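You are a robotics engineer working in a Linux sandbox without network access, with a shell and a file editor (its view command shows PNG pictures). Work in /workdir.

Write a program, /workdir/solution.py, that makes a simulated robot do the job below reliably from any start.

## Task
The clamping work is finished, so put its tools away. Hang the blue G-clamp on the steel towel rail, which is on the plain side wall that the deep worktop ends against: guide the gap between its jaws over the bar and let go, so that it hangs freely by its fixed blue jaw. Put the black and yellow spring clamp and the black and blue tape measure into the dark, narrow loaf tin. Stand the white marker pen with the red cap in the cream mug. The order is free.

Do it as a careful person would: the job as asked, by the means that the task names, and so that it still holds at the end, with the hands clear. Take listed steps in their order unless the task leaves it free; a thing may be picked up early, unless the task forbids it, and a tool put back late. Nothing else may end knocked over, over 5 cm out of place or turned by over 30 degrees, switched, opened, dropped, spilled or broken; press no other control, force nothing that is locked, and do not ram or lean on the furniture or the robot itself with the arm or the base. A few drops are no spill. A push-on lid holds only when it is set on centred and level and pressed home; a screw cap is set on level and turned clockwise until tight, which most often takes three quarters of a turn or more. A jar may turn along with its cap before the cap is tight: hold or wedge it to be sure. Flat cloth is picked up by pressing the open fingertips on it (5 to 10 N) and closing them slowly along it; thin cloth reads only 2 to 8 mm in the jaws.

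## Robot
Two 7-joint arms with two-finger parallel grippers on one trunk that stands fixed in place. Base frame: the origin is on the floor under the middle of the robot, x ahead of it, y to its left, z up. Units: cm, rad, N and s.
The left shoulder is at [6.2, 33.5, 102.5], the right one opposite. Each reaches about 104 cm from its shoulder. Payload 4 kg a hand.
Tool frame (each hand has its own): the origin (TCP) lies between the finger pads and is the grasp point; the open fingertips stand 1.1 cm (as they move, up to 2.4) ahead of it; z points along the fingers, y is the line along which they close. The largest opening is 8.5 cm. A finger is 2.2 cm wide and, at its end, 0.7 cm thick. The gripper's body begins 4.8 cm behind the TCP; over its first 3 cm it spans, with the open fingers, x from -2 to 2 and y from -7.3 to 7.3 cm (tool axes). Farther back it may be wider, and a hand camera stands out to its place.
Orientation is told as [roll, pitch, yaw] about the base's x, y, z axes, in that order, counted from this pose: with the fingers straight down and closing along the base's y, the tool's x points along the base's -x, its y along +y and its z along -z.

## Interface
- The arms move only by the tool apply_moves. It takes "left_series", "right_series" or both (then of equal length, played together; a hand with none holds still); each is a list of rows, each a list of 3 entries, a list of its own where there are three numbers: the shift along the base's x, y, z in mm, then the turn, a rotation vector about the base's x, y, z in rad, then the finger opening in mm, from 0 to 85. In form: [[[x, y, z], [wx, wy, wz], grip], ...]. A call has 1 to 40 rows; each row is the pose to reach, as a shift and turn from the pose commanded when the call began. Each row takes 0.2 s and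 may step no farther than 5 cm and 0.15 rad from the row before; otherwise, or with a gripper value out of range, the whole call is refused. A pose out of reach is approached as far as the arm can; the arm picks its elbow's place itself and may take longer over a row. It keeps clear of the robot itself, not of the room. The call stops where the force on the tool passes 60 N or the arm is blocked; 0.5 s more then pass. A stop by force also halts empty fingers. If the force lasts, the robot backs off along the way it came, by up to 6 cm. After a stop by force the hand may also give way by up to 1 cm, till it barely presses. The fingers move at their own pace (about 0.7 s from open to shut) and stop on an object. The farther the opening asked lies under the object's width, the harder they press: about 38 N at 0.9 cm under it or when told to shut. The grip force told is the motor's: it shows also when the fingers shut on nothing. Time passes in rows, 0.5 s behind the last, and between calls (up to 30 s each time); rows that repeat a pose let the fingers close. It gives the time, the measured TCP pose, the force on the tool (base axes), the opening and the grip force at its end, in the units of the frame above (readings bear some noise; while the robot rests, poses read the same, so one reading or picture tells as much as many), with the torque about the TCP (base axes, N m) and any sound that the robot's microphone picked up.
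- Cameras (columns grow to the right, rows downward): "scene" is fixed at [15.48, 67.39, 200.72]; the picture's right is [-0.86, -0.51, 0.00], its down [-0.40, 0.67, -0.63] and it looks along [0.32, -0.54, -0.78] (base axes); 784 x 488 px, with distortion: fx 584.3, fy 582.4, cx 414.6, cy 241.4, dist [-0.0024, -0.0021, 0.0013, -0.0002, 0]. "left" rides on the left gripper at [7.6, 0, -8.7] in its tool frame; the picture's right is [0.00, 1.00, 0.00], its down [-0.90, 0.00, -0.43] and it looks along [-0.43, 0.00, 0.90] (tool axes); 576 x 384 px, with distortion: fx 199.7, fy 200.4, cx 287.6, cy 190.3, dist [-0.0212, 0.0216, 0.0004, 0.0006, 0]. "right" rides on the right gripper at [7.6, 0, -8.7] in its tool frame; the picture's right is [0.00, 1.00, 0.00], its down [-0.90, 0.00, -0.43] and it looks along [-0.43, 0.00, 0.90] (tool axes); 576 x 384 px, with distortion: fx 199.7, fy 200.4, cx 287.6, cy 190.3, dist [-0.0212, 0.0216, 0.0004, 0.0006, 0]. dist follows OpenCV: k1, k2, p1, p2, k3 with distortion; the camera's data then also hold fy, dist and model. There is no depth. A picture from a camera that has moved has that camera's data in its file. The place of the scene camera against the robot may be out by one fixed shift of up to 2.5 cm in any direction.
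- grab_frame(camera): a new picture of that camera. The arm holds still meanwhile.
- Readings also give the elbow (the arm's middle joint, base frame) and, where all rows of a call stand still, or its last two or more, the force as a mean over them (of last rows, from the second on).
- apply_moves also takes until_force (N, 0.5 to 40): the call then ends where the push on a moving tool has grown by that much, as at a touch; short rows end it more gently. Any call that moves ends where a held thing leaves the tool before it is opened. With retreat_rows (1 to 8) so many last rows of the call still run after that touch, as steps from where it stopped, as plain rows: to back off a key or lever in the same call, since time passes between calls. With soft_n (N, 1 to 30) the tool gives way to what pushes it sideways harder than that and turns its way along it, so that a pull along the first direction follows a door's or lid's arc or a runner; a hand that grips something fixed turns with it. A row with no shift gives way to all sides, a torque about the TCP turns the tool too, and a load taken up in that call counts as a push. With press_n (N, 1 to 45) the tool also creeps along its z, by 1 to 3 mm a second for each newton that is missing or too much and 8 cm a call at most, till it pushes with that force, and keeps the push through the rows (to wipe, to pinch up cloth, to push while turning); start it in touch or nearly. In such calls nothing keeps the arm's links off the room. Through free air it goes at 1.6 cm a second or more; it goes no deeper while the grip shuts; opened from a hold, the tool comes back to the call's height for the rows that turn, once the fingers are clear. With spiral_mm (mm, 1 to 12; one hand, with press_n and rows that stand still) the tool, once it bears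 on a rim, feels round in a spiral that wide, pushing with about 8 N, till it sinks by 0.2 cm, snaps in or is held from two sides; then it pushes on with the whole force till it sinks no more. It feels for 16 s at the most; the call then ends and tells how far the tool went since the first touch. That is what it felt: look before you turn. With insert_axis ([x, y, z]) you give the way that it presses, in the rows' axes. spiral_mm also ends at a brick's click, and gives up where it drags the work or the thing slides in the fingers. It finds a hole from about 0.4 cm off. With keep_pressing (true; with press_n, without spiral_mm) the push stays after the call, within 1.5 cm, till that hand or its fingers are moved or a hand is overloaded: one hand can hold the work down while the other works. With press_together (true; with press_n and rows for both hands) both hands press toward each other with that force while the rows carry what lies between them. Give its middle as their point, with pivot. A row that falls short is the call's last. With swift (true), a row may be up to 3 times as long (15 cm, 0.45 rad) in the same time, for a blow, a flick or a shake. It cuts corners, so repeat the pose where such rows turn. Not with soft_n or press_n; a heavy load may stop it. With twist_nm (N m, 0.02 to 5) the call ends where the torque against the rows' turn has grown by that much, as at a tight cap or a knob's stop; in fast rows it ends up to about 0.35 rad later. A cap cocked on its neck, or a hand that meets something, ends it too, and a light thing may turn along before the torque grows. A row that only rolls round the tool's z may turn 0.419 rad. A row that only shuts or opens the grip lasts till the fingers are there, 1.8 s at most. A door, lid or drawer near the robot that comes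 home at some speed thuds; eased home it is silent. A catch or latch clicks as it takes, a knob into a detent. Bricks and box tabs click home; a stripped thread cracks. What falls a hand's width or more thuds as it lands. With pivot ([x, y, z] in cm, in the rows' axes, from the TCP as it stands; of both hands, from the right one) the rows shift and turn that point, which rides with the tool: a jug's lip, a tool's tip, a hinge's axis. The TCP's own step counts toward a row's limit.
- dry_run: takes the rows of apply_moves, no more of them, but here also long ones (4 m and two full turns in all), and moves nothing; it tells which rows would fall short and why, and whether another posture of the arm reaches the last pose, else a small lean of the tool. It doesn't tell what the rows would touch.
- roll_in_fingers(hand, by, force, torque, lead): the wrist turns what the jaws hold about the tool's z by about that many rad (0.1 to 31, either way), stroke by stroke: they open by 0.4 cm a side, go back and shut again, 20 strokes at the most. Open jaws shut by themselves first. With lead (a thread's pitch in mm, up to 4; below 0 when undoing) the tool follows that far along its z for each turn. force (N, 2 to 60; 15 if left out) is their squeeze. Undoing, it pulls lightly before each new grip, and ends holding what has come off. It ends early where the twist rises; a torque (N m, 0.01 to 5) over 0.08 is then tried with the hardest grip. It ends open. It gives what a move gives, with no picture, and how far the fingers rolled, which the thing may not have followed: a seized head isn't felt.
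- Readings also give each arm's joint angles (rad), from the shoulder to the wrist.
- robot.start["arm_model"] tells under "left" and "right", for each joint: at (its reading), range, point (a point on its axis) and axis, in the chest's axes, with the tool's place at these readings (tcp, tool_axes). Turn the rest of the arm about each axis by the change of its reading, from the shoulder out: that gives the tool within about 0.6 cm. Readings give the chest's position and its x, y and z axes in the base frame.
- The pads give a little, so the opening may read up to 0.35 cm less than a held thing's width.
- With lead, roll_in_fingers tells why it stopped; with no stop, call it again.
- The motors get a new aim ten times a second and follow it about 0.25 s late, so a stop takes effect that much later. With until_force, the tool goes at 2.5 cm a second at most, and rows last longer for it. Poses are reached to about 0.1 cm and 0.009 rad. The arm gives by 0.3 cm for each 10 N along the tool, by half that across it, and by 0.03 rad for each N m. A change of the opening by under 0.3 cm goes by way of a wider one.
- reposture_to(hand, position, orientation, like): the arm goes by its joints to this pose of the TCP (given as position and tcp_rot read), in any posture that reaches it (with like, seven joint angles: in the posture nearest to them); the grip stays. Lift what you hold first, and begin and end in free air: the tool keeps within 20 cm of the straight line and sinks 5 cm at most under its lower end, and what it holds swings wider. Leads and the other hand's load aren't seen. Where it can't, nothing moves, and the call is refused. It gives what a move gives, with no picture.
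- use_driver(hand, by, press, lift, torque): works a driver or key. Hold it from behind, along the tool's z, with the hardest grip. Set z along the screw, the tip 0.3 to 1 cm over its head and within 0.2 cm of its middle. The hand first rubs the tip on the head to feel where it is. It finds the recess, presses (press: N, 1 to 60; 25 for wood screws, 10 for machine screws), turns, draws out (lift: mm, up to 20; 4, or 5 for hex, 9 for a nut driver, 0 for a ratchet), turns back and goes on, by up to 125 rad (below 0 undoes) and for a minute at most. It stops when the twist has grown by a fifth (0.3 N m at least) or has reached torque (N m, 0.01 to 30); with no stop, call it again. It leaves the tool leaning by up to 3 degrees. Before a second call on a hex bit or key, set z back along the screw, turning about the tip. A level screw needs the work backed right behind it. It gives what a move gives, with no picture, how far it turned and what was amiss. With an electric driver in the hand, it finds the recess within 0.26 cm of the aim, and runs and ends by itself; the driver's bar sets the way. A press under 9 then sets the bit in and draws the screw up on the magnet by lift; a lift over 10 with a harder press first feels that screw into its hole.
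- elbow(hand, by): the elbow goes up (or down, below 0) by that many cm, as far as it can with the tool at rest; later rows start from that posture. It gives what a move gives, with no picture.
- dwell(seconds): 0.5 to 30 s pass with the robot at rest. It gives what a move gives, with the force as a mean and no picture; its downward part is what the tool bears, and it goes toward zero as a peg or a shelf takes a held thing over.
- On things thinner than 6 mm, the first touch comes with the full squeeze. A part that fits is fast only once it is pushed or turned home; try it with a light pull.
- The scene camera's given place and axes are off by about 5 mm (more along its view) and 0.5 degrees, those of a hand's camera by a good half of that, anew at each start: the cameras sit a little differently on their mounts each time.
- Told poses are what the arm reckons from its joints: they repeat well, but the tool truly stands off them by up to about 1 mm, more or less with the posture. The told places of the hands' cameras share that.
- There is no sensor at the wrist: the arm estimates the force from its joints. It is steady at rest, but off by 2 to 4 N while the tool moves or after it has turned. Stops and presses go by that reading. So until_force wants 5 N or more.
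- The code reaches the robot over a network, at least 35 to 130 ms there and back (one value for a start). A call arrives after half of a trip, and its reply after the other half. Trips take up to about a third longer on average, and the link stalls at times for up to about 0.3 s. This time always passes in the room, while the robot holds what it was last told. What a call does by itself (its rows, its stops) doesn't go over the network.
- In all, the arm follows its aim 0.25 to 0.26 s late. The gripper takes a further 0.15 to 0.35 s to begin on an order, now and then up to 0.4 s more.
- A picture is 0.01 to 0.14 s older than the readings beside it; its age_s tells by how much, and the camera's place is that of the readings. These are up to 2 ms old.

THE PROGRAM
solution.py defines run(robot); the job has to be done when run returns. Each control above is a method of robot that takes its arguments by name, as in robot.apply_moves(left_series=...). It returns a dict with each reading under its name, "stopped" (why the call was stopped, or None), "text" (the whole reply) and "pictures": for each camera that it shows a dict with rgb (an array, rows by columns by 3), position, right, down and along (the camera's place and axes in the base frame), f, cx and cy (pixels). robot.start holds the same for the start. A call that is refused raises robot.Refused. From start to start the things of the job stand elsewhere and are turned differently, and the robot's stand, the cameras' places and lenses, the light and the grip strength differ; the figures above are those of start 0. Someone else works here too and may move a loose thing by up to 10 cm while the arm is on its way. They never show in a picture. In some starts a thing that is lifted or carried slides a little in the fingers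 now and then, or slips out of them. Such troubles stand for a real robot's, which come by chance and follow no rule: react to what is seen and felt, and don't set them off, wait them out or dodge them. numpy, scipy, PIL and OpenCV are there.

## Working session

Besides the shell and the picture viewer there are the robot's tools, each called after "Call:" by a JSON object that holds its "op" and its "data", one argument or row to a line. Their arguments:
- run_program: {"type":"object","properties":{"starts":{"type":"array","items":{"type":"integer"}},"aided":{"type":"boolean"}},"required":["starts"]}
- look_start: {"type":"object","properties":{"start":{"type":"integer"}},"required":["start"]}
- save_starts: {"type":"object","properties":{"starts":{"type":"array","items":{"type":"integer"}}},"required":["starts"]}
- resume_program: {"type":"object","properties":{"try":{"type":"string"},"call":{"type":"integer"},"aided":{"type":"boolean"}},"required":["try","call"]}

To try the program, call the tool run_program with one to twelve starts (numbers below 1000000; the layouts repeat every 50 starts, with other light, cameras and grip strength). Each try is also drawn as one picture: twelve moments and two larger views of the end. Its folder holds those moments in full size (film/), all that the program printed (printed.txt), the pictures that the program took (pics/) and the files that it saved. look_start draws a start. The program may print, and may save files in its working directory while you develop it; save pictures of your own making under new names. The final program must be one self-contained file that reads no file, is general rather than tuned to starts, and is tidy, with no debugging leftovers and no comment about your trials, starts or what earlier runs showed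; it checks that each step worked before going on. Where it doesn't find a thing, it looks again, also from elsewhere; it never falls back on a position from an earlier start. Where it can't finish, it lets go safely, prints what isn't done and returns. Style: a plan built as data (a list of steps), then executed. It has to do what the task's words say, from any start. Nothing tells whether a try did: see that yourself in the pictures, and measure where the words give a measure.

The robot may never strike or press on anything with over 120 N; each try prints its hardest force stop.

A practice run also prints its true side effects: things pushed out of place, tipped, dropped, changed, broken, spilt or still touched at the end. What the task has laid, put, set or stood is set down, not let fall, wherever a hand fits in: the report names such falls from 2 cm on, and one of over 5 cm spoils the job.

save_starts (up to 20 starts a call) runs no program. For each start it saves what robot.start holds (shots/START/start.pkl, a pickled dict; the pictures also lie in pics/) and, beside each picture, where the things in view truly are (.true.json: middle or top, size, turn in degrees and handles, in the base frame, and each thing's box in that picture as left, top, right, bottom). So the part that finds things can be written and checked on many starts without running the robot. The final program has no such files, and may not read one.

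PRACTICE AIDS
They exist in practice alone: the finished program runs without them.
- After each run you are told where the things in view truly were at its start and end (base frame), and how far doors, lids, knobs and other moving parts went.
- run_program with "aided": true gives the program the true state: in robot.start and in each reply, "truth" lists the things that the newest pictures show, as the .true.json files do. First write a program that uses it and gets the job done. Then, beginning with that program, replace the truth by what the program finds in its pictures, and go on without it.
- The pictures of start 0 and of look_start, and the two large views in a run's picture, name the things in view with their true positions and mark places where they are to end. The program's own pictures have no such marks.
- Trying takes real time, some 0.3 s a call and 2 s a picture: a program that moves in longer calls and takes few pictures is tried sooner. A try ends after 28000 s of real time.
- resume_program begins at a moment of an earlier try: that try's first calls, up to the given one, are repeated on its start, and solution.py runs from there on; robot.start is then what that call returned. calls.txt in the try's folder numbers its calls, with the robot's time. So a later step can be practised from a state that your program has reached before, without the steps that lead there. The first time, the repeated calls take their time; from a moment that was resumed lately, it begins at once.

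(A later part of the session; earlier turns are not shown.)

```bash
cd /workdir && cat src/g_scene.py; sed -n 1,200p src/h_planner.py
```

```text
# ------------------------------------- what is where, and where it shall go

SPARE_PLACE = "worktop"
TIN_FLOOR, MUG_FLOOR, MUG_RIM = 0.4, 0.7, 9.5
SEAT = np.array([7.0, 0.7, 0])
GAP_MIDDLE = 5.3


@dataclass
class Goals:
    """Ways for a held thing, four poses each, that end where it is let go; and what each costs."""
    ways: np.ndarray
    costs: np.ndarray


def lowered(poses, costs, heights):
    return Goals(shift(np.array(heights)[:, None] * Z) @ poses[:, None], costs)


class Scene:
    """What is believed about the room. Poses are those of the things that no hand holds."""

    def __init__(self):
        self.poses, self.homes, self.last_seen, self.spare_places = {}, {}, {}, {}
        self.rail = self.bench = None

    def others(self, name):
        return [(SHAPES[each], pose) for each, pose in self.poses.items() if each != name]

    def move(self, name, pose):
        """Notes where a thing rests; what has been put into it goes along."""
        old = self.poses.get(name, pose)
        if SHAPES[name].symmetric and old[:3, 0] @ pose[:3, 0] < 0:
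            pose = pose @ turn(Z, np.pi)
        for each in [each for each, home in self.homes.items() if home == name]:
            self.poses[each] = pose @ inverse(old) @ self.poses[each]
        self.poses[name] = self.last_seen[name] = pose

    def forget(self, name):
        self.poses.pop(name, None)
        self.homes.pop(name, None)

    def solids(self, but=None):
        return [solid for shape, pose in self.others(but) for solid in shape.solids(pose)]

    def set_rail(self, rail):
        """Also sets the bench's frame: on the worktop, level with the foremost thing, x to the back."""
        self.rail = rail
        depths = carry(inverse(rail), np.array([pose[:3, 3] for pose in self.last_seen.values()] or [80 * X]))[:, 0]
        foremost = depths[abs(depths).argmin()]
        self.bench = rail @ shift(foremost, 0, WORKTOP - rail[2, 3]) @ turn(Z, 0 if foremost > 0 else np.pi)

    def fittings(self):
        """The wall and the rail."""
        if self.rail is None:
            return []
        parts = [rod("", (-RAIL_HALF, 0, 0), (RAIL_HALF, 0, 0), 2 * RAIL_RADIUS)]
        parts += [rod("", (x, RAIL_RADIUS, 0), (x, -RAIL_DEPTH, 0), 2.4 * RAIL_RADIUS) for x in (-RAIL_HALF, RAIL_HALF)]
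        return [box.at(self.rail) for box in [Box(shift(0, -RAIL_DEPTH - 50, 0), (300, 50, 300))] + [part.box for part in parts]]

    def room(self):
        """All that is fixed, with a rising allowance for whatever stands at the back of the worktop."""
        solids = TRUNK + self.fittings() + [Box(shift(0, 0, WORKTOP - 50), (300, 300, 50)), Box(shift(-75, 0, 100), (50, 300, 200))]
        if self.bench is not None:
            solids += [Box(self.bench @ shift(74, 0, 0), (50, 300, 5)),
                       Box(self.bench @ shift(27, 0, 5) @ turn(Y, -np.pi / 4) @ shift(0, 0, -50), (300, 300, 50))]
        return solids

    def no_fly(self):
        """The layer over the worktop in which loose things may stand."""
        if self.bench is None:
            return Box(shift(0, 0, WORKTOP), (300, 300, 10.5))
        return Box(self.bench @ shift(90, 0, 0), (100, 300, 10.5))

    def landmarks(self, name):
        """Points that a camera should take in to see a thing or the rail."""
        if name == RAIL:
            return carry(self.rail, RAIL_LINE[::2])
        corners = SHAPES[name].corners
        return carry(self.poses[name], corners[::len(corners) // 14 | 1])

    def goals(self, name, home):
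        return {RAIL: self._on_rail, TIN: self._in_tin, MUG: self._in_mug, SPARE_PLACE: self._on_worktop}[home](name)

    def settled_poses(self, name, home):
        """Poses in which a thing may have come to rest on the rail or in the mug."""
        if home == RAIL:
            along, skew, seat = combinations(np.arange(-18, 18.1, 0.75), np.radians(np.arange(-50, 51, 20)), [-1.5, 0, 1])
            hooks = SEAT + seat[:, None] * Y
            swing = np.arctan2(*(hooks - SHAPES[name].balance)[:, 1::-1].T)
            return self.rail @ shift(along[:, None] * X) @ turn(Z, skew) @ turn(Y, -np.pi / 2) @ turn(Z, -swing) @ shift(-hooks)
        yaw, lean = combinations(np.radians(np.arange(0, 360, 15)), np.radians([8, 16, 23, 30]))
        rim = shift(self.poses[MUG][:3, 3]) @ turn(Z, yaw) @ shift(2.5, 0, MUG_RIM) @ turn(Y, lean - np.pi / 2)
        return rim @ shift((6.7 - (MUG_RIM - MUG_FLOOR) / np.cos(lean))[:, None] * X)

    def _on_rail(self, name):
        """The gap between the jaws passes level over the bar, and then the fixed jaw comes down on it."""
        along, skew, tip, lean = combinations(np.arange(-12, 13, 4), np.radians(np.arange(-45, 46, 15)),
                                              np.radians([-4, 4, 14]), np.radians([-10, 0, 10]))
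        seated = shift(along[:, None] * X) @ turn(Y, lean) @ turn(X, tip) @ turn(Z, skew) @ turn(Y, -np.pi / 2) @ shift(-SEAT)
        lift = SEAT[0] - GAP_MIDDLE
        offsets = np.array([(0, 10.5, lift), (0, 7, lift), (0, 0, lift), (0, 0, 0)])
        ways = self.rail @ shift(along[:, None, None] * X) @ turn(X, tip)[:, None] @ shift(offsets) @ turn(X, -tip)[:, None]
        costs = abs(along) / 40 + 1.5 * skew ** 2 + 3 * abs(tip - 0.07) + 3 * abs(lean)
        return Goals(ways @ shift(-along[:, None, None] * X) @ seated[:, None], costs)

    def _in_mug(self, name):
        """The pen goes in cap up, foot first."""
        leans = np.radians([-20, -10, 0, 10, 20])
        yaw, a, b = combinations(np.radians(np.arange(0, 360, 15)), leans[1:-1], leans)
        poses = turn(Z, yaw) @ turn(X, a) @ turn(Y, b - np.pi / 2) @ shift(2.3 * X)
        poses[:, 2, 3] += MUG_FLOOR - carry(poses, SHAPES[name].corners)[..., 2].min(axis=1)
        return lowered(shift(self.poses[MUG][:3, 3]) @ poses, 1.5 * abs(a) + 6 * b ** 2, [12, MUG_RIM, 4, 0])

    def _tilted(self, shape, yaws):
        """The resting attitudes with the tilts that a far reach calls for, and their resting heights."""
        rest, yaw, a, b = combinations(range(len(shape.rests)), yaws, np.radians(np.arange(-36, 37, 9)), np.radians(np.arange(-24, 25, 12)))
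        attitudes = np.array(shape.rests)[rest]
        heights = attitudes[:, 2, 3].copy()
        attitudes[:, 2, 3] = 0
        return turn(X, a) @ turn(Y, b) @ turn(Z, yaw) @ attitudes, heights, 0.8 * np.hypot(a, b)

    def _on_worktop(self, name):
        shape = SHAPES[name]
        poses, heights, costs = self._tilted(shape, np.radians(np.arange(0, 360, 30)))
        poses[:, 2, 3] = -carry(poses, shape.corners)[..., 2].min(axis=1)
        costs = costs + 0.6 * (poses[:, 2, 3] - heights)
        index, x, y = combinations(np.argsort(costs)[:300], [-4, 0, 4], [-4, 0, 4])
        poses = shift(*self.spare_places[name][:2, 3], WORKTOP) @ shift(np.c_[x, y, 0 * x]) @ poses[index]
        free = clearance(poses, shape.balls, self.solids(name)) > 0.5
        return lowered(poses[free], (costs[index] + 0.15 * np.hypot(x, y))[free], [12, 5, 2.5, 0])

    def _tin_relief(self, scale):
        """Heights of the tin's floor, walls and contents on a grid about its middle."""
        x, y = np.meshgrid(np.arange(-20 * scale, 20 * scale) / scale, np.arange(-20 * scale, 20 * scale) / scale)
        relief = (TIN_FLOOR + 6.2 * np.maximum(np.maximum(abs(x) - 10.5, abs(y) - 4.6), 0)).astype(np.float32)
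        for name in [name for name, home in self.homes.items() if home == TIN]:
            for part in SHAPES[name].parts:
                corners, layer = carry(inverse(self.poses[TIN]) @ self.poses[name], part.corners), np.zeros_like(relief)
                cv2.fillConvexPoly(layer, cv2.convexHull(((corners[:, :2] + 20) * scale).astype(np.int32)), corners[:, 2].max())
                relief = np.maximum(relief, layer)
        return relief

    def _in_tin(self, name, scale=5):
        """The thing is lowered onto the relief; low, roomy places near an end of the tin cost least."""
        shape, relief = SHAPES[name], self._tin_relief(scale)
        attitudes, heights, tilts = self._tilted(shape, np.arange(4) * np.pi / 2)
        x, y = combinations(np.arange(-8.8, 8.9, 0.8), np.arange(-2.4, 2.5, 0.6))
        widened = cv2.dilate(relief, np.ones((7, 7)))
        poses, costs = [], []
        for attitude, height, tilt in zip(attitudes, heights, tilts):
            points = carry(attitude, shape.corners)
            columns, rows = (np.round((points[:, i] + offset[:, None] + 20) * scale).astype(int) for i, offset in enumerate((x, y)))
            z, roomy_z = ((levels[rows, columns] - points[:, 2]).max(axis=1) for levels in (relief, widened))
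            drop = z - TIN_FLOOR - height
            cost = tilt + 0.5 * drop + 0.15 * (roomy_z - z) + 0.15 * np.maximum(10.3 - abs(x) - abs(points[:, 0]).max(), 0)
            for i in np.argsort(cost)[:40]:
                for above in (0, 1, 2):
                    if drop[i] + above < 4 and cost[i] < 4:
                        poses.append(shift(x[i], y[i], z[i] + above) @ attitude)
                        costs.append(cost[i] + 0.9 * above)
        return lowered(self.poses[TIN] @ np.reshape(poses, (-1, 4, 4)), np.array(costs), [12, 5, 2.5, 0])


# ------------------------------------------------------------------ planning

PARKED = np.array([0, -0.25, 0, 1.25, 0, 1.85, 1.6])
PLAY = 2.0
HANDOVER_COST = 2.5


def opening_for(width):
    """How far the fingers open to take or release something so wide."""
    return np.minimum(width + PLAY, WIDE_OPEN)


@dataclass
class Grasps:
    """Tool poses in a thing's frame, with the width that each pinches."""
    tools: np.ndarray
    widths: np.ndarray
    costs: np.ndarray

    def __getitem__(self, index):
        return Grasps(self.tools[index], self.widths[index], self.costs[index])

    @property
    def openings(self):
        return opening_for(self.widths)

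    def strain(self, shape, poses):
        """Cost of the thing's weight turning it about the closing line, for each pose and grasp."""
        pads = self.tools[:, :3, 3] + self.tools[:, :3, 2]
        return 0.025 * shape.weight * abs(poses[:, 2, :3] @ np.cross(shape.balance - pads, self.tools[:, :3, 1]).T)


def site_grasps(shape):
    """Every approach to every site that keeps the open hand off the thing, with each one's bite."""
    angle, flip = combinations(np.radians(np.arange(0, 360, 15)), [0, np.pi])
    rows = []
    for site in shape.sites:
        frame = facing(site.point, Z if abs(site.closing[2]) < 0.5 else X, site.closing) @ turn(Z, -np.pi / 2)
        tools = frame @ turn(Y, angle) @ turn(Z, flip) @ shift(0, 0, site.bite - fingertip(site.width))
        balls = np.vstack([finger_balls(opening_for(site.width)), HAND_BODY])
        free = clearance(tools[:, None] @ shift(-np.arange(0, 6, 0.7)[:, None] * Z), balls, shape.solids(np.eye(4))).min(axis=1)
        cost = site.cost + (shape.weight * np.linalg.norm(np.cross(np.subtract(site.point, shape.balance), site.closing)) / 16) ** 2
        rows += [(tool, site.width, cost + 0.5 * max(0.6 - room, 0), site.bite) for tool, room in zip(tools, free) if room > 0.15]
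    tools, widths, costs, bites = map(np.array, zip(*rows))
    return Grasps(tools, widths, costs), bites


def hand_gaps(first, second):
    """Clearance between two hands on one thing, for each pair of their grasps."""
    a, b = ([carry_balls(tool, hand_balls(opening)) for tool, opening in zip(each.tools, each.openings)] for each in (first, second))
    starts, b = np.cumsum([0] + [len(balls) for balls in b[:-1]]), np.vstack(b)
    return np.array([np.minimum.reduceat(Cluster(balls).distance(b[:, :3]) - b[:, 3], starts) for balls in a])


@dataclass
class Stroke:
    """Straight moves of one hand through its key poses, begun in a given posture."""
    hand: str
    keys: np.ndarray
    posture: np.ndarray
    width: float
    cost: float = 0.0
    index: int = 0

    @property
    def opening(self):
        return opening_for(self.width)


@dataclass
class Options:
    """Many possible strokes: their costs so far, the widths that they pinch, and a way to get their key poses."""
    costs: np.ndarray
    widths: np.ndarray
    keys: callable


class Planner:
    """Chooses grasps, places, viewpoints and ways that the arms can reach without touching anything."""

    def __init__(self, rig, scene):
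        self.rig, self.scene = rig, scene
        self.random = np.random.default_rng(0)
        self.site_grasps = {name: site_grasps(shape) for name, shape in SHAPES.items() if shape.sites}
        self.onward = {}
        self.parked = {hand: Stroke(hand, arm.chain(PARKED[None])[2], PARKED, WIDE_OPEN) for hand, arm in rig.arms.items()}

    def _usual_room(self, hand):
        """The room as it is while the other arm is parked."""
        return self.scene.room() + [Cluster(self.sweep(self.parked[other(hand)]) + [0, 0, 0, 3])]

    def _present_room(self, hand):
        return self.scene.room() + [Cluster(self.rig.cluster(other(hand)).balls + [0, 0, 0, 3])]

    def _mount(self, hand):
        return Box(shift(self.rig.arms[hand].shoulder - 10 * Z), (7, 7, 18))

    def _postures(self, hand, keys, solids):
        """For each series of tool poses, the cost of the best way to hold the arm, and its first posture."""
        arm = self.rig.arms[hand]
        q = arm.postures(keys.reshape(-1, 4, 4)).reshape(keys.shape[:2] + (-1, 7))
        links = arm.links(arm.chain(q[:, :, :len(arm.SWIVELS)])[0])
        room = np.tile(gap(links, arm.RADII, solids, care=8.0).min(axis=1), 4)
        margin = arm.margin(q).min(axis=1)
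        jump = abs(np.diff(q, axis=1)).max(axis=(1, 3), initial=0)
        change = abs(q[:, 0] - self.rig.joints(hand))
        costs = (0.3 * np.tile(arm.SWIVELS, 4) ** 2 + 0.4 * np.sqrt(change.max(axis=-1)) + 0.03 * change.sum(axis=-1)
                 + 2 * np.maximum(0.45 - margin, 0) + 0.1 * (8 - room) + 0.3 * jump)
        costs[(margin < 0.12) | (room < 2) | (jump > 1.0)] = np.inf
        best = costs.argmin(axis=1)
        return costs.min(axis=1), q[np.arange(len(q)), 0, best]

    def _rate(self, hand, options, solids, groups=None, room=None):
        """Total costs and postures of the options, worked out until each group's best is known."""
        arm, room = self.rig.arms[hand], room or self._usual_room(hand)
        groups = np.zeros(len(options.costs), int) if groups is None else groups
        waiting = np.argsort(options.costs)[:np.isfinite(options.costs).sum()]
        best, totals, postures = np.full(groups.max(initial=0) + 1, np.inf), np.full(len(groups), np.inf), {}
        for _ in range(60):
            batch, waiting = waiting[:250], waiting[250:]
            if not len(batch):
                break
            keys = options.keys(batch)
            steps = keys[:, :-1, None] + np.diff(keys, axis=1)[:, :, None] * np.arange(3)[:, None, None] / 3
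            steps = np.concatenate([steps.reshape(len(keys), -1, 4, 4), keys[:, -1:]], axis=1)
            free = np.where(arm.slack(arm.wrists(keys)).min(axis=1) > 1.2, 1.5, -1.0)
            for balls, against, spare, chosen in [(HAND_BODY, room + solids + [self._mount(hand)], 0.7, True)] + [
                    (finger_balls(opening_for(width)), self.scene.fittings() + solids, 0.0, options.widths[batch] == width)
                    for width in np.unique(options.widths[batch])]:
                chosen = chosen & (free > 0.2)
                free[chosen] = np.minimum(free[chosen], clearance(steps[chosen], balls, against, 2.2).min(axis=1) - spare)
            batch, keys, free = (each[free > 0.2] for each in (batch, keys, free))
            if len(batch):
                costs, q = self._postures(hand, keys, room + solids)
                totals[batch] = options.costs[batch] + costs + 0.6 * (1.5 - free) ** 2
                postures.update(zip(batch, q))
                np.minimum.at(best, groups[batch], totals[batch])
                waiting = waiting[options.costs[waiting] + 0.5 < best[groups[waiting]]]
        return totals, postures

    def _traced(self, hand, keys, q, solids):
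        """The exact first posture, if the arm can follow the keys from it."""
        arm = self.rig.arms[hand]
        q, reached = arm.follow(q, keys[0], rounds=8)
        way = [q]
        for pose in [pose for a, b in zip(keys, keys[1:]) for pose in between(a, b, 3.0, 0.15)]:
            q, arrived = arm.follow(q, pose)
            way.append(q)
            reached &= arrived
        way = np.array(way)
        fine = reached and arm.margin(way).min() > 0.06 and gap(arm.links(arm.chain(way)[0]), arm.RADII, solids).min() > 1
        return way[0] if fine else None

    def _strokes(self, hand, options, totals, postures, room=None):
        """The rated options that bear a close check, best first."""
        for index in np.argsort(totals)[:min(25, np.isfinite(totals).sum())]:
            keys = options.keys(np.array([index]))[0]
            posture = self._traced(hand, keys, postures[index], room or self._usual_room(hand))
            if posture is not None:
                yield Stroke(hand, keys, posture, options.widths[index], totals[index], index)

    def _best(self, hand, options, solids, room):
        """The best of the options to which the arm has a way from where it is."""
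        strokes = self._strokes(hand, options, *self._rate(hand, options, solids, room=room), room)
        return next((stroke for stroke in islice(strokes, 4) if self.route(hand, stroke.posture) is not None), None)

    def _pick_options(self, hand, name):
        """Grasps from above that keep the fingertips just off the worktop, and how each then holds the thing."""
        pose, (grasps, bites) = self.scene.poses[name], self.site_grasps[name]
        tools = pose @ grasps.tools
        index, roll = combinations(np.flatnonzero((tools[:, 2, 2] < -0.65) & (abs(tools[:, 2, 1]) < 0.3)),
                                   np.radians([-24, -16, -8, 0, 8, 16, 24]))
        grasps, tools, bites = grasps[index], tools[index], bites[index]
        points = tools[:, :3, 3] + (fingertip(grasps.widths) - bites)[:, None] * tools[:, :3, 2]
        tools = shift(points) @ spin(roll[:, None] * unit(np.cross(tools[:, :3, 1], Z))) @ shift(-points) @ tools
        lowest = np.minimum(*[tools[:, 2, 3] + fingertip(opening) * tools[:, 2, 2] - 1.1 * abs(tools[:, 2, 0])
                              - (opening / 2 + 0.7) * abs(tools[:, 2, 1]) for opening in (grasps.widths, grasps.openings)])
        back = np.maximum(WORKTOP + 0.25 - lowest, 0) / -tools[:, 2, 2]
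        bites = bites - back - grasps.widths / 2 * np.tan(abs(roll))
        tools, holds = (each @ shift(-back[:, None] * Z) for each in (tools, grasps.tools))
        keys = np.stack([self.rig.arms[hand].eased(shift(12 * Z) @ tools), tools @ shift(-5 * Z), tools, shift(3 * Z) @ tools], axis=1)
        costs = (grasps.costs + grasps.strain(SHAPES[name], pose[None])[0] + 0.8 * np.maximum(0.7 - bites, 0)
                 + (1 + 0.5 * SHAPES[name].weight) * abs(roll) + 0.5 * (1 + tools[:, 2, 2]))
        costs[bites < -0.25] = np.inf
        return Options(costs, grasps.widths, lambda batch: keys[batch]), Grasps(holds, grasps.widths, costs)

    def _place_options(self, hand, name, goals, grasps):
        """Every goal with every grasp: the way in, and then the hand drawn back."""
        arm, count = self.rig.arms[hand], len(grasps.costs)
        costs = goals.costs[:, None] + grasps.costs + grasps.strain(SHAPES[name], goals.ways[:, -1])
        for key in (1, -1):
            costs[arm.slack(carry(goals.ways[:, key], arm.wrists(grasps.tools))) < 1.2] = np.inf
        costs[carry(goals.ways[:, -1], arm.wrists(grasps.tools))[..., 2] < WORKTOP + 8] = np.inf

        def keys(batch):
            tools = goals.ways[batch // count] @ grasps.tools[batch % count, None]
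            tools[:, 0] = arm.eased(tools[:, 0])
            return np.concatenate([tools, tools[:, [-1, 0]] @ shift(-5 * Z)], axis=1)
```

```bash
cd /workdir && sed -n 200,400p src/h_planner.py; cat src/i_eyes.py
```

```text
            return np.concatenate([tools, tools[:, [-1, 0]] @ shift(-5 * Z)], axis=1)

        return Options(costs.ravel(), np.tile(grasps.widths, len(goals.costs)), keys)

    def _direct_costs(self, hand, name, goals, grasps, each=True):
        """What it costs to bring the thing home in each grasp, or in the most promising ones."""
        groups = np.tile(np.arange(len(grasps.costs)), len(goals.costs))
        options = self._place_options(hand, name, goals, grasps)
        totals = self._rate(hand, options, self.scene.solids(name), groups * each)[0]
        return totals.reshape(-1, len(grasps.costs)).min(axis=0, initial=np.inf)

    def _passing_costs(self, name, grasps, onward):
        """What it costs to pass the thing from each grasp to each site grasp of the other hand, and go on."""
        gaps = hand_gaps(grasps, self.site_grasps[name][0])
        return np.where(gaps > 1.5, HANDOVER_COST + 0.5 * np.maximum(3.5 - gaps, 0) + onward, np.inf)

    def _onward_costs(self, hand, name, home):
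        """What it costs a hand to bring the thing home from each site grasp, with one more handover at most."""
        if (name, home) not in self.onward:
            grasps, goals = self.site_grasps[name][0], self.scene.goals(name, home)
            direct = {each: self._direct_costs(each, name, goals, grasps) for each in HANDS}
            self.onward[name, home] = {each: np.minimum(
                direct[each], grasps.costs + self._passing_costs(name, grasps, direct[other(each)]).min(axis=1)) for each in HANDS}
        return self.onward[name, home][hand]

    def pick(self, name, home, hands=HANDS):
        """The best stroke to pick a thing up for its way home, and how the thing will then sit in the tool."""
        goals, solids, rated, found = self.scene.goals(name, home), self.scene.solids(name), [], []
        self.onward.clear()
        for hand in hands:
            options, holds = self._pick_options(hand, name)
            holds.costs, postures = self._rate(hand, options, solids, np.arange(len(holds.costs)))
            rated.append((hand, options, holds, postures, np.argsort(holds.costs)[:min(120, np.isfinite(holds.costs).sum())]))
        for passing in (False, True):
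            for hand, options, holds, postures, good in [each for each in rated if len(each[-1])]:
                totals = np.full(len(holds.costs), np.inf)
                if passing:
                    onward = self._onward_costs(other(hand), name, home)
                    totals[good] = holds.costs[good] + self._passing_costs(name, holds[good], onward).min(axis=1)
                else:
                    totals[good] = self._direct_costs(hand, name, goals, holds[good], each=False)
                stroke = next(self._strokes(hand, options, totals, postures), None)
                if stroke:
                    found.append((stroke, inverse(holds.tools[stroke.index])))
            if any(stroke.cost < 2 * HANDOVER_COST for stroke, _ in found):
                break
        if not found:
            raise Setback(f"no grasp of the {name} leads to the {home}")
        return min(found, key=lambda each: each[0].cost)

    def still_clear(self, stroke, name):
        """Whether a stroke still keeps the hand off everything but the named thing."""
        way = np.concatenate([between(a, b, 1.0, 0.1) for a, b in zip(stroke.keys, stroke.keys[1:])])
        balls = np.vstack([finger_balls(stroke.opening), HAND_BODY])
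        return clearance(way, balls, self.scene.solids(name) + self.scene.fittings()).min() > 0

    def _present_grasp(self, hand):
        return Grasps(inverse(self.rig.loads[hand].pose)[None], np.array([self.rig.opening(hand)]), np.zeros(1))

    def place(self, hand, home):
        """The best stroke that brings what the hand holds home, if there is one."""
        name = self.rig.loads[hand].name
        options = self._place_options(hand, name, self.scene.goals(name, home), self._present_grasp(hand))
        return self._best(hand, options, self.scene.solids(name), self._present_room(hand))

    def handover(self, giver, home, limit=np.inf):
        """Strokes of giver and taker, and the thing's pose in the taker's tool, if that costs under the limit."""
        name, taker, grasp = self.rig.loads[giver].name, other(giver), self._present_grasp(giver)
        shape, grasps = SHAPES[name], self.site_grasps[name][0]
        costs = self._passing_costs(name, grasp, self._onward_costs(taker, name, home))[0]
        room = self.scene.room() + [self.scene.no_fly()]
        for index in np.argsort(costs)[:min(6, (costs < limit).sum())]:
            places = self.random.uniform([38, -12, 114], [60, 12, 130], (2500, 3))
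            poses = shift(places) @ spin(Rotation.random(len(places), self.random).as_rotvec())
            pair = Grasps(np.array([grasp.tools[0], grasps.tools[index]]), np.array([grasp.widths[0], grasps.widths[index]]), None)
            totals = pair.strain(shape, poses).sum(axis=1)
            keys = {giver: poses[:, None] @ pair.tools[0] @ shift(np.array([[0], [-8]]) * Z),
                    taker: poses[:, None] @ pair.tools[1] @ shift(np.array([[-8], [0]]) * Z)}
            for hand, arm in self.rig.arms.items():
                wrists = arm.wrists(keys[hand])
                totals += 0.06 * np.maximum(15 - wrists[:, 0, 1] * np.sign(arm.shoulder[1]), 0)
                totals[(arm.slack(wrists).min(axis=1) < 4) | (wrists[:, 0, 2] < WORKTOP + 20)] = np.inf
            chosen, postures = np.argsort(totals)[:min(200, np.isfinite(totals).sum())], {}
            for hand in HANDS:
                if len(chosen):
                    costs_of_hand, postures[hand] = self._postures(hand, keys[hand][chosen], room)
                    totals[chosen] += costs_of_hand
            for i in np.argsort(totals[chosen])[:min(20, np.isfinite(totals[chosen]).sum())]:
                strokes = []
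                for hand, width in zip((giver, taker), pair.widths):
                    beside = Cluster(self.rig.arms[other(hand)].balls(postures[other(hand)][i]) + [0, 0, 0, 4])
                    series = keys[hand][chosen[i]]
                    posture = self._traced(hand, series, postures[hand][i], room + [beside])
                    if posture is not None and clearance(series, hand_balls(opening_for(width)), room + [beside]).min() > 2:
                        strokes.append(Stroke(hand, series, posture, width))
                if len(strokes) == 2:
                    return strokes[0], strokes[1], inverse(pair.tools[1])
        return None

    def sweep(self, stroke):
        """Balls around all that an arm passes through in a stroke."""
        arm, q, balls = self.rig.arms[stroke.hand], stroke.posture, []
        for key in stroke.keys:
            q = arm.follow(q, key, rounds=8)[0]
            balls += [arm.balls(q), carry_balls(key, hand_balls(stroke.opening))]
        return np.vstack(balls)

    def viewpoint(self, hand, points, distance, direction, beside=None, count=5000):
        """A pose from which the hand's camera sees the points, from about the given distance and direction.

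        beside is a stroke that the other arm is about to make.
        """
        arm, middle, burden = self.rig.arms[hand], points.mean(axis=0), self.rig.burden(hand)
        wanted = unit(unit(direction) + self.random.normal(size=(count, 3)) * self.random.uniform(0, 0.7, (count, 1)))
        reach = self.random.uniform(0.9, 1.3, count) + self.random.exponential(0.15, count)
        cameras = facing(middle + wanted * distance * reach[:, None], -wanted, self.random.normal(size=(count, 3)))
        cameras = cameras @ spin(self.random.uniform([-0.55, -0.4, 0], [0.05, 0.4, 0], (count, 3)))
        tools = cameras @ inverse(CAMERA_IN_TOOL)
        rival = self.sweep(beside) if beside else self.rig.cluster(other(hand)).balls
        rays = unit(carry(inverse(cameras), points))
        seen = (abs(rays[..., 0]) < 1.25 * rays[..., 2]) & (abs(rays[..., 1]) < 0.85 * rays[..., 2])
        seen &= ~hidden(CAMERA_IN_TOOL[None, :3, 3], carry(inverse(tools), points), burden)
        seen &= ~hidden(cameras[:, :3, 3], points[None], rival[::2])
        askew = np.arccos(np.clip(wanted @ unit(direction), -1, 1))
        costs = 4 * (1 - seen.mean(axis=1)) + 1.5 * askew + 1.5 * reach
        solids, room = self.scene.solids() + [self.scene.no_fly()], self._present_room(hand) + [Cluster(rival + [0, 0, 0, 7])]
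        costs[(seen.mean(axis=1) < 0.5) | (arm.slack(arm.wrists(tools)) < 3)] = np.inf
        fair = np.flatnonzero(np.isfinite(costs))
        costs[fair[clearance(tools[fair], burden, room + solids) < 3]] = np.inf
        options = Options(costs, np.full(count, self.rig.opening(hand)), lambda batch: tools[batch, None])
        return self._best(hand, options, solids, room)

    def route(self, hand, goal):
        """Postures from the present one to the goal, between which the joints can go straight, if there are any."""
        arm, start, burden = self.rig.arms[hand], self.rig.joints(hand), self.rig.burden(hand)
        solids = self.scene.room() + self.scene.solids() + [self.rig.cluster(other(hand))]

        def room(q):
            places, _, poses = arm.chain(q)
            return np.minimum(gap(arm.links(places), arm.RADII, solids) - 1,
                              clearance(poses, burden, solids + [self.scene.no_fly(), self._mount(hand)]))

        ends = np.array([start, goal])
        tight = room(ends)[:, None] - 0.3

        def passable(a, b):
            way = np.linspace(a, b, 3 + int(abs(b - a).sum() / 0.08))
            return (room(way) > np.minimum((tight + 8 * cdist(ends, way, "chebyshev")).min(axis=0), 3.0)).all()

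        if passable(start, goal):
            return ends
        count = 900
        samples = start + (goal - start) * self.random.uniform(-0.4, 1.4, (count, 1)).clip(0, 1)
        samples += self.random.normal(size=samples.shape) * self.random.uniform(0, 0.9, (count, 1)) ** 2
        poses = arm.chain(samples)[2]
        open_air = self.random.normal(arm.shoulder * [1, 0.6, 1] + [35, 0, 35], 14, (count, 3))
        poses[:, :3, 3] += self.random.uniform(0, 1, (count, 1)) * (open_air - poses[:, :3, 3])
        samples = arm.follow(samples, poses)[0]
        nodes = np.vstack([ends, samples[(arm.margin(samples) > 0.15) & (room(samples) > 3.5)][:150]])
        lengths, checked = cdist(nodes, nodes) + 0.3, set()
        for _ in range(1500):
            before, path = dijkstra(lengths, indices=0, return_predecessors=True)[1], [1]
            while path[0] > 0:
                path.insert(0, before[path[0]])
            if path[0] < 0:
                break
            for edge in sorted(set(zip(path, path[1:])) - checked, key=min):
                if not passable(*nodes[list(edge)]):
                    lengths[edge] = lengths[edge[::-1]] = 0
                    break
                checked.add(edge)
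            else:
                return nodes[path]
        return None


# ------------------------------------------------------------ keeping watch

SEEK_ORDER = [G_CLAMP, MUG, SPRING_CLAMP, TAPE, TIN, MARKER]
WITHIN_REACH = np.array([(x, y) for x in (15, 45, 75, 105) for y in range(-105, 106, 30)
                         if 15 < np.hypot(x - 6, abs(y) - 33) < 100], float)
SURE = 0.45


class Eyes:
    """Brings the scene and the loads up to date from pictures."""

    def __init__(self, rig, scene):
        self.rig, self.scene = rig, scene
        self.rail_views = []

    def others(self, name):
        held = [(SHAPES[load.name], self.rig.held(hand)) for hand, load in self.rig.loads.items() if load.name != name]
        return self.scene.others(name) + held

    def spot(self, name, picture, reach=13):
        """The best match for a resting thing at or near the place where it is thought to be."""
        shape, pose, others = SHAPES[name], self.scene.poses[name], self.others(name)
        there = settle(shape, picture, pose, others)
        near = seek(shape, picture, [pose[:2, 3]], reach, others)
        return near if near.rank > there.rank + 0.05 else there

    def scan(self, picture, places):
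        """Seeks the things that are missing around the places, and fits them again among their neighbours."""
        held = [load.name for load in self.rig.loads.values()]
        missing = [name for name in SEEK_ORDER if name not in self.scene.poses and name not in held]
        for name in missing * 2:
            if name in self.scene.poses:
                sighting = settle(SHAPES[name], picture, self.scene.poses[name], self.others(name))
            else:
                sighting = seek(SHAPES[name], picture, places, 16, self.others(name))
            if sighting.merit > SURE:
                self.scene.move(name, sighting.pose)

    def refresh(self, picture, reach=45):
        """Fixes the loose things that a hand's camera sees well and close by, and tells their names."""
        fixed = []
        for name in SEEK_ORDER:
            pose = self.scene.poses.get(name)
            if pose is not None and name not in self.scene.homes and np.linalg.norm(pose[:3, 3] - picture.eye) < reach:
                sighting = self.spot(name, picture)
                if sighting.visible > 0.85 and sighting.merit > SURE:
                    self.scene.move(name, sighting.pose)
                    fixed.append(name)
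        return fixed

    def confirm(self, name, pictures, tolerance):
        """Whether a resting thing is where it is thought to be; None if no picture shows that place well."""
        shape, pose = SHAPES[name], self.scene.poses[name]
        expected, picture = max(((close_patch(each, shape, pose, self.others(name)).judge(pose), each) for each in pictures),
                                key=lambda pair: pair[0].visible)
        if expected.visible < 0.55:
            return None
        sighting = self.spot(name, picture)
        stays = np.linalg.norm((sighting.pose - pose)[:3, 3]) < tolerance or sighting.rank < expected.rank + 0.1
        return bool(stays and sighting.match > 0.3)

    def fit_load(self, hand, pictures):
        """Finds how a held thing sits in the fingers, and tells by how much that differs from what was thought."""
        load, tool = self.rig.loads[hand], self.rig.tool(hand)
        shape, believed, pads = SHAPES[load.name], self.rig.held(hand), tool @ shift(0, 0, 1)
        seeds = pads @ turn(Y, np.radians([0, -15, 15, -35, 35, -60, 60, -90, 90])) @ inverse(pads) @ believed
        patches = [close_patch(picture, shape, seeds[:3], self.others(load.name)) for picture in pictures]

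        def score(pose):
            slip, angle = apart(inverse(pads) @ pose @ inverse(believed) @ pads, np.eye(4))
            return sum(patch.fit(pose) for patch in patches) - shape.radius * (0.03 * slip ** 2 + 0.5 * angle ** 2)

        pose = max((polish(score, seed, pads, [0, 2, 4]) for seed in seeds), key=score)
        pose = polish(score, pose, pads, [0, 2, 3, 4, 5], step=0.4)
        if score(pose) < score(believed) + 0.1 * shape.radius:
            return 0.0
        load.pose = inverse(tool) @ pose
        return displacement(shape, believed, pose)

    def add_rail_view(self, picture, afresh):
        """Fits the rail to this and the earlier views, and tells how well this one bears it out."""
        views = [view for view in self.rail_views if np.linalg.norm(view.picture.eye - picture.eye) > 4] + [RailView(picture)]
        results = [fit_rail(views, self.scene.rail)] if self.scene.rail is not None else []
        if afresh:
            joints = [self.rig.arms[hand].chain(self.rig.joints(hand))[0] for hand in HANDS]
            results.append(find_rail(views, np.vstack(joints + [pose[:3, 3] for pose in self.scene.poses.values()])))
        pose, supports = max(results, key=lambda result: sum(result[1]))
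        if supports[-1] > 0.25:
            near = [view for view in views if np.linalg.norm(view.picture.eye - pose[:3, 3]) < 75]
            self.rail_views = near if len(near) > 1 else views
            self.scene.set_rail(pose)
        return supports[-1] > 0.25

    def at_home(self, name, home, picture):
        """Whether a picture shows the thing at home; if so, its pose there is noted."""
        self.refresh(picture)
        shape, others = SHAPES[name], self.others(name)
        if home == TIN:
            sighting = seek(shape, picture, [self.scene.poses[TIN][:2, 3]], 10, others, WORKTOP + TIN_FLOOR)
            inside = sighting.pose is not None and SHAPES[TIN].parts[0].box.at(self.scene.poses[TIN]).distance(sighting.pose[:3, 3]) < 0
        else:
            seeds = self.scene.settled_poses(name, home)
            patch = close_patch(picture, shape, seeds, others)
            seed = max(seeds, key=patch.fit)
            patch = close_patch(picture, shape, seed, others)
            sighting = patch.judge(polish(lambda pose: patch.fit(pose) - 0.2 * displacement(shape, seed, pose) ** 2,
                                          seed, seed, list(range(6)), step=0.4))
            inside = displacement(shape, seed, sighting.pose) < 4
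        if not (inside and sighting.merit > 0.25):
            return False
        self.scene.poses[name], self.scene.homes[name] = sighting.pose, home
        return True
```

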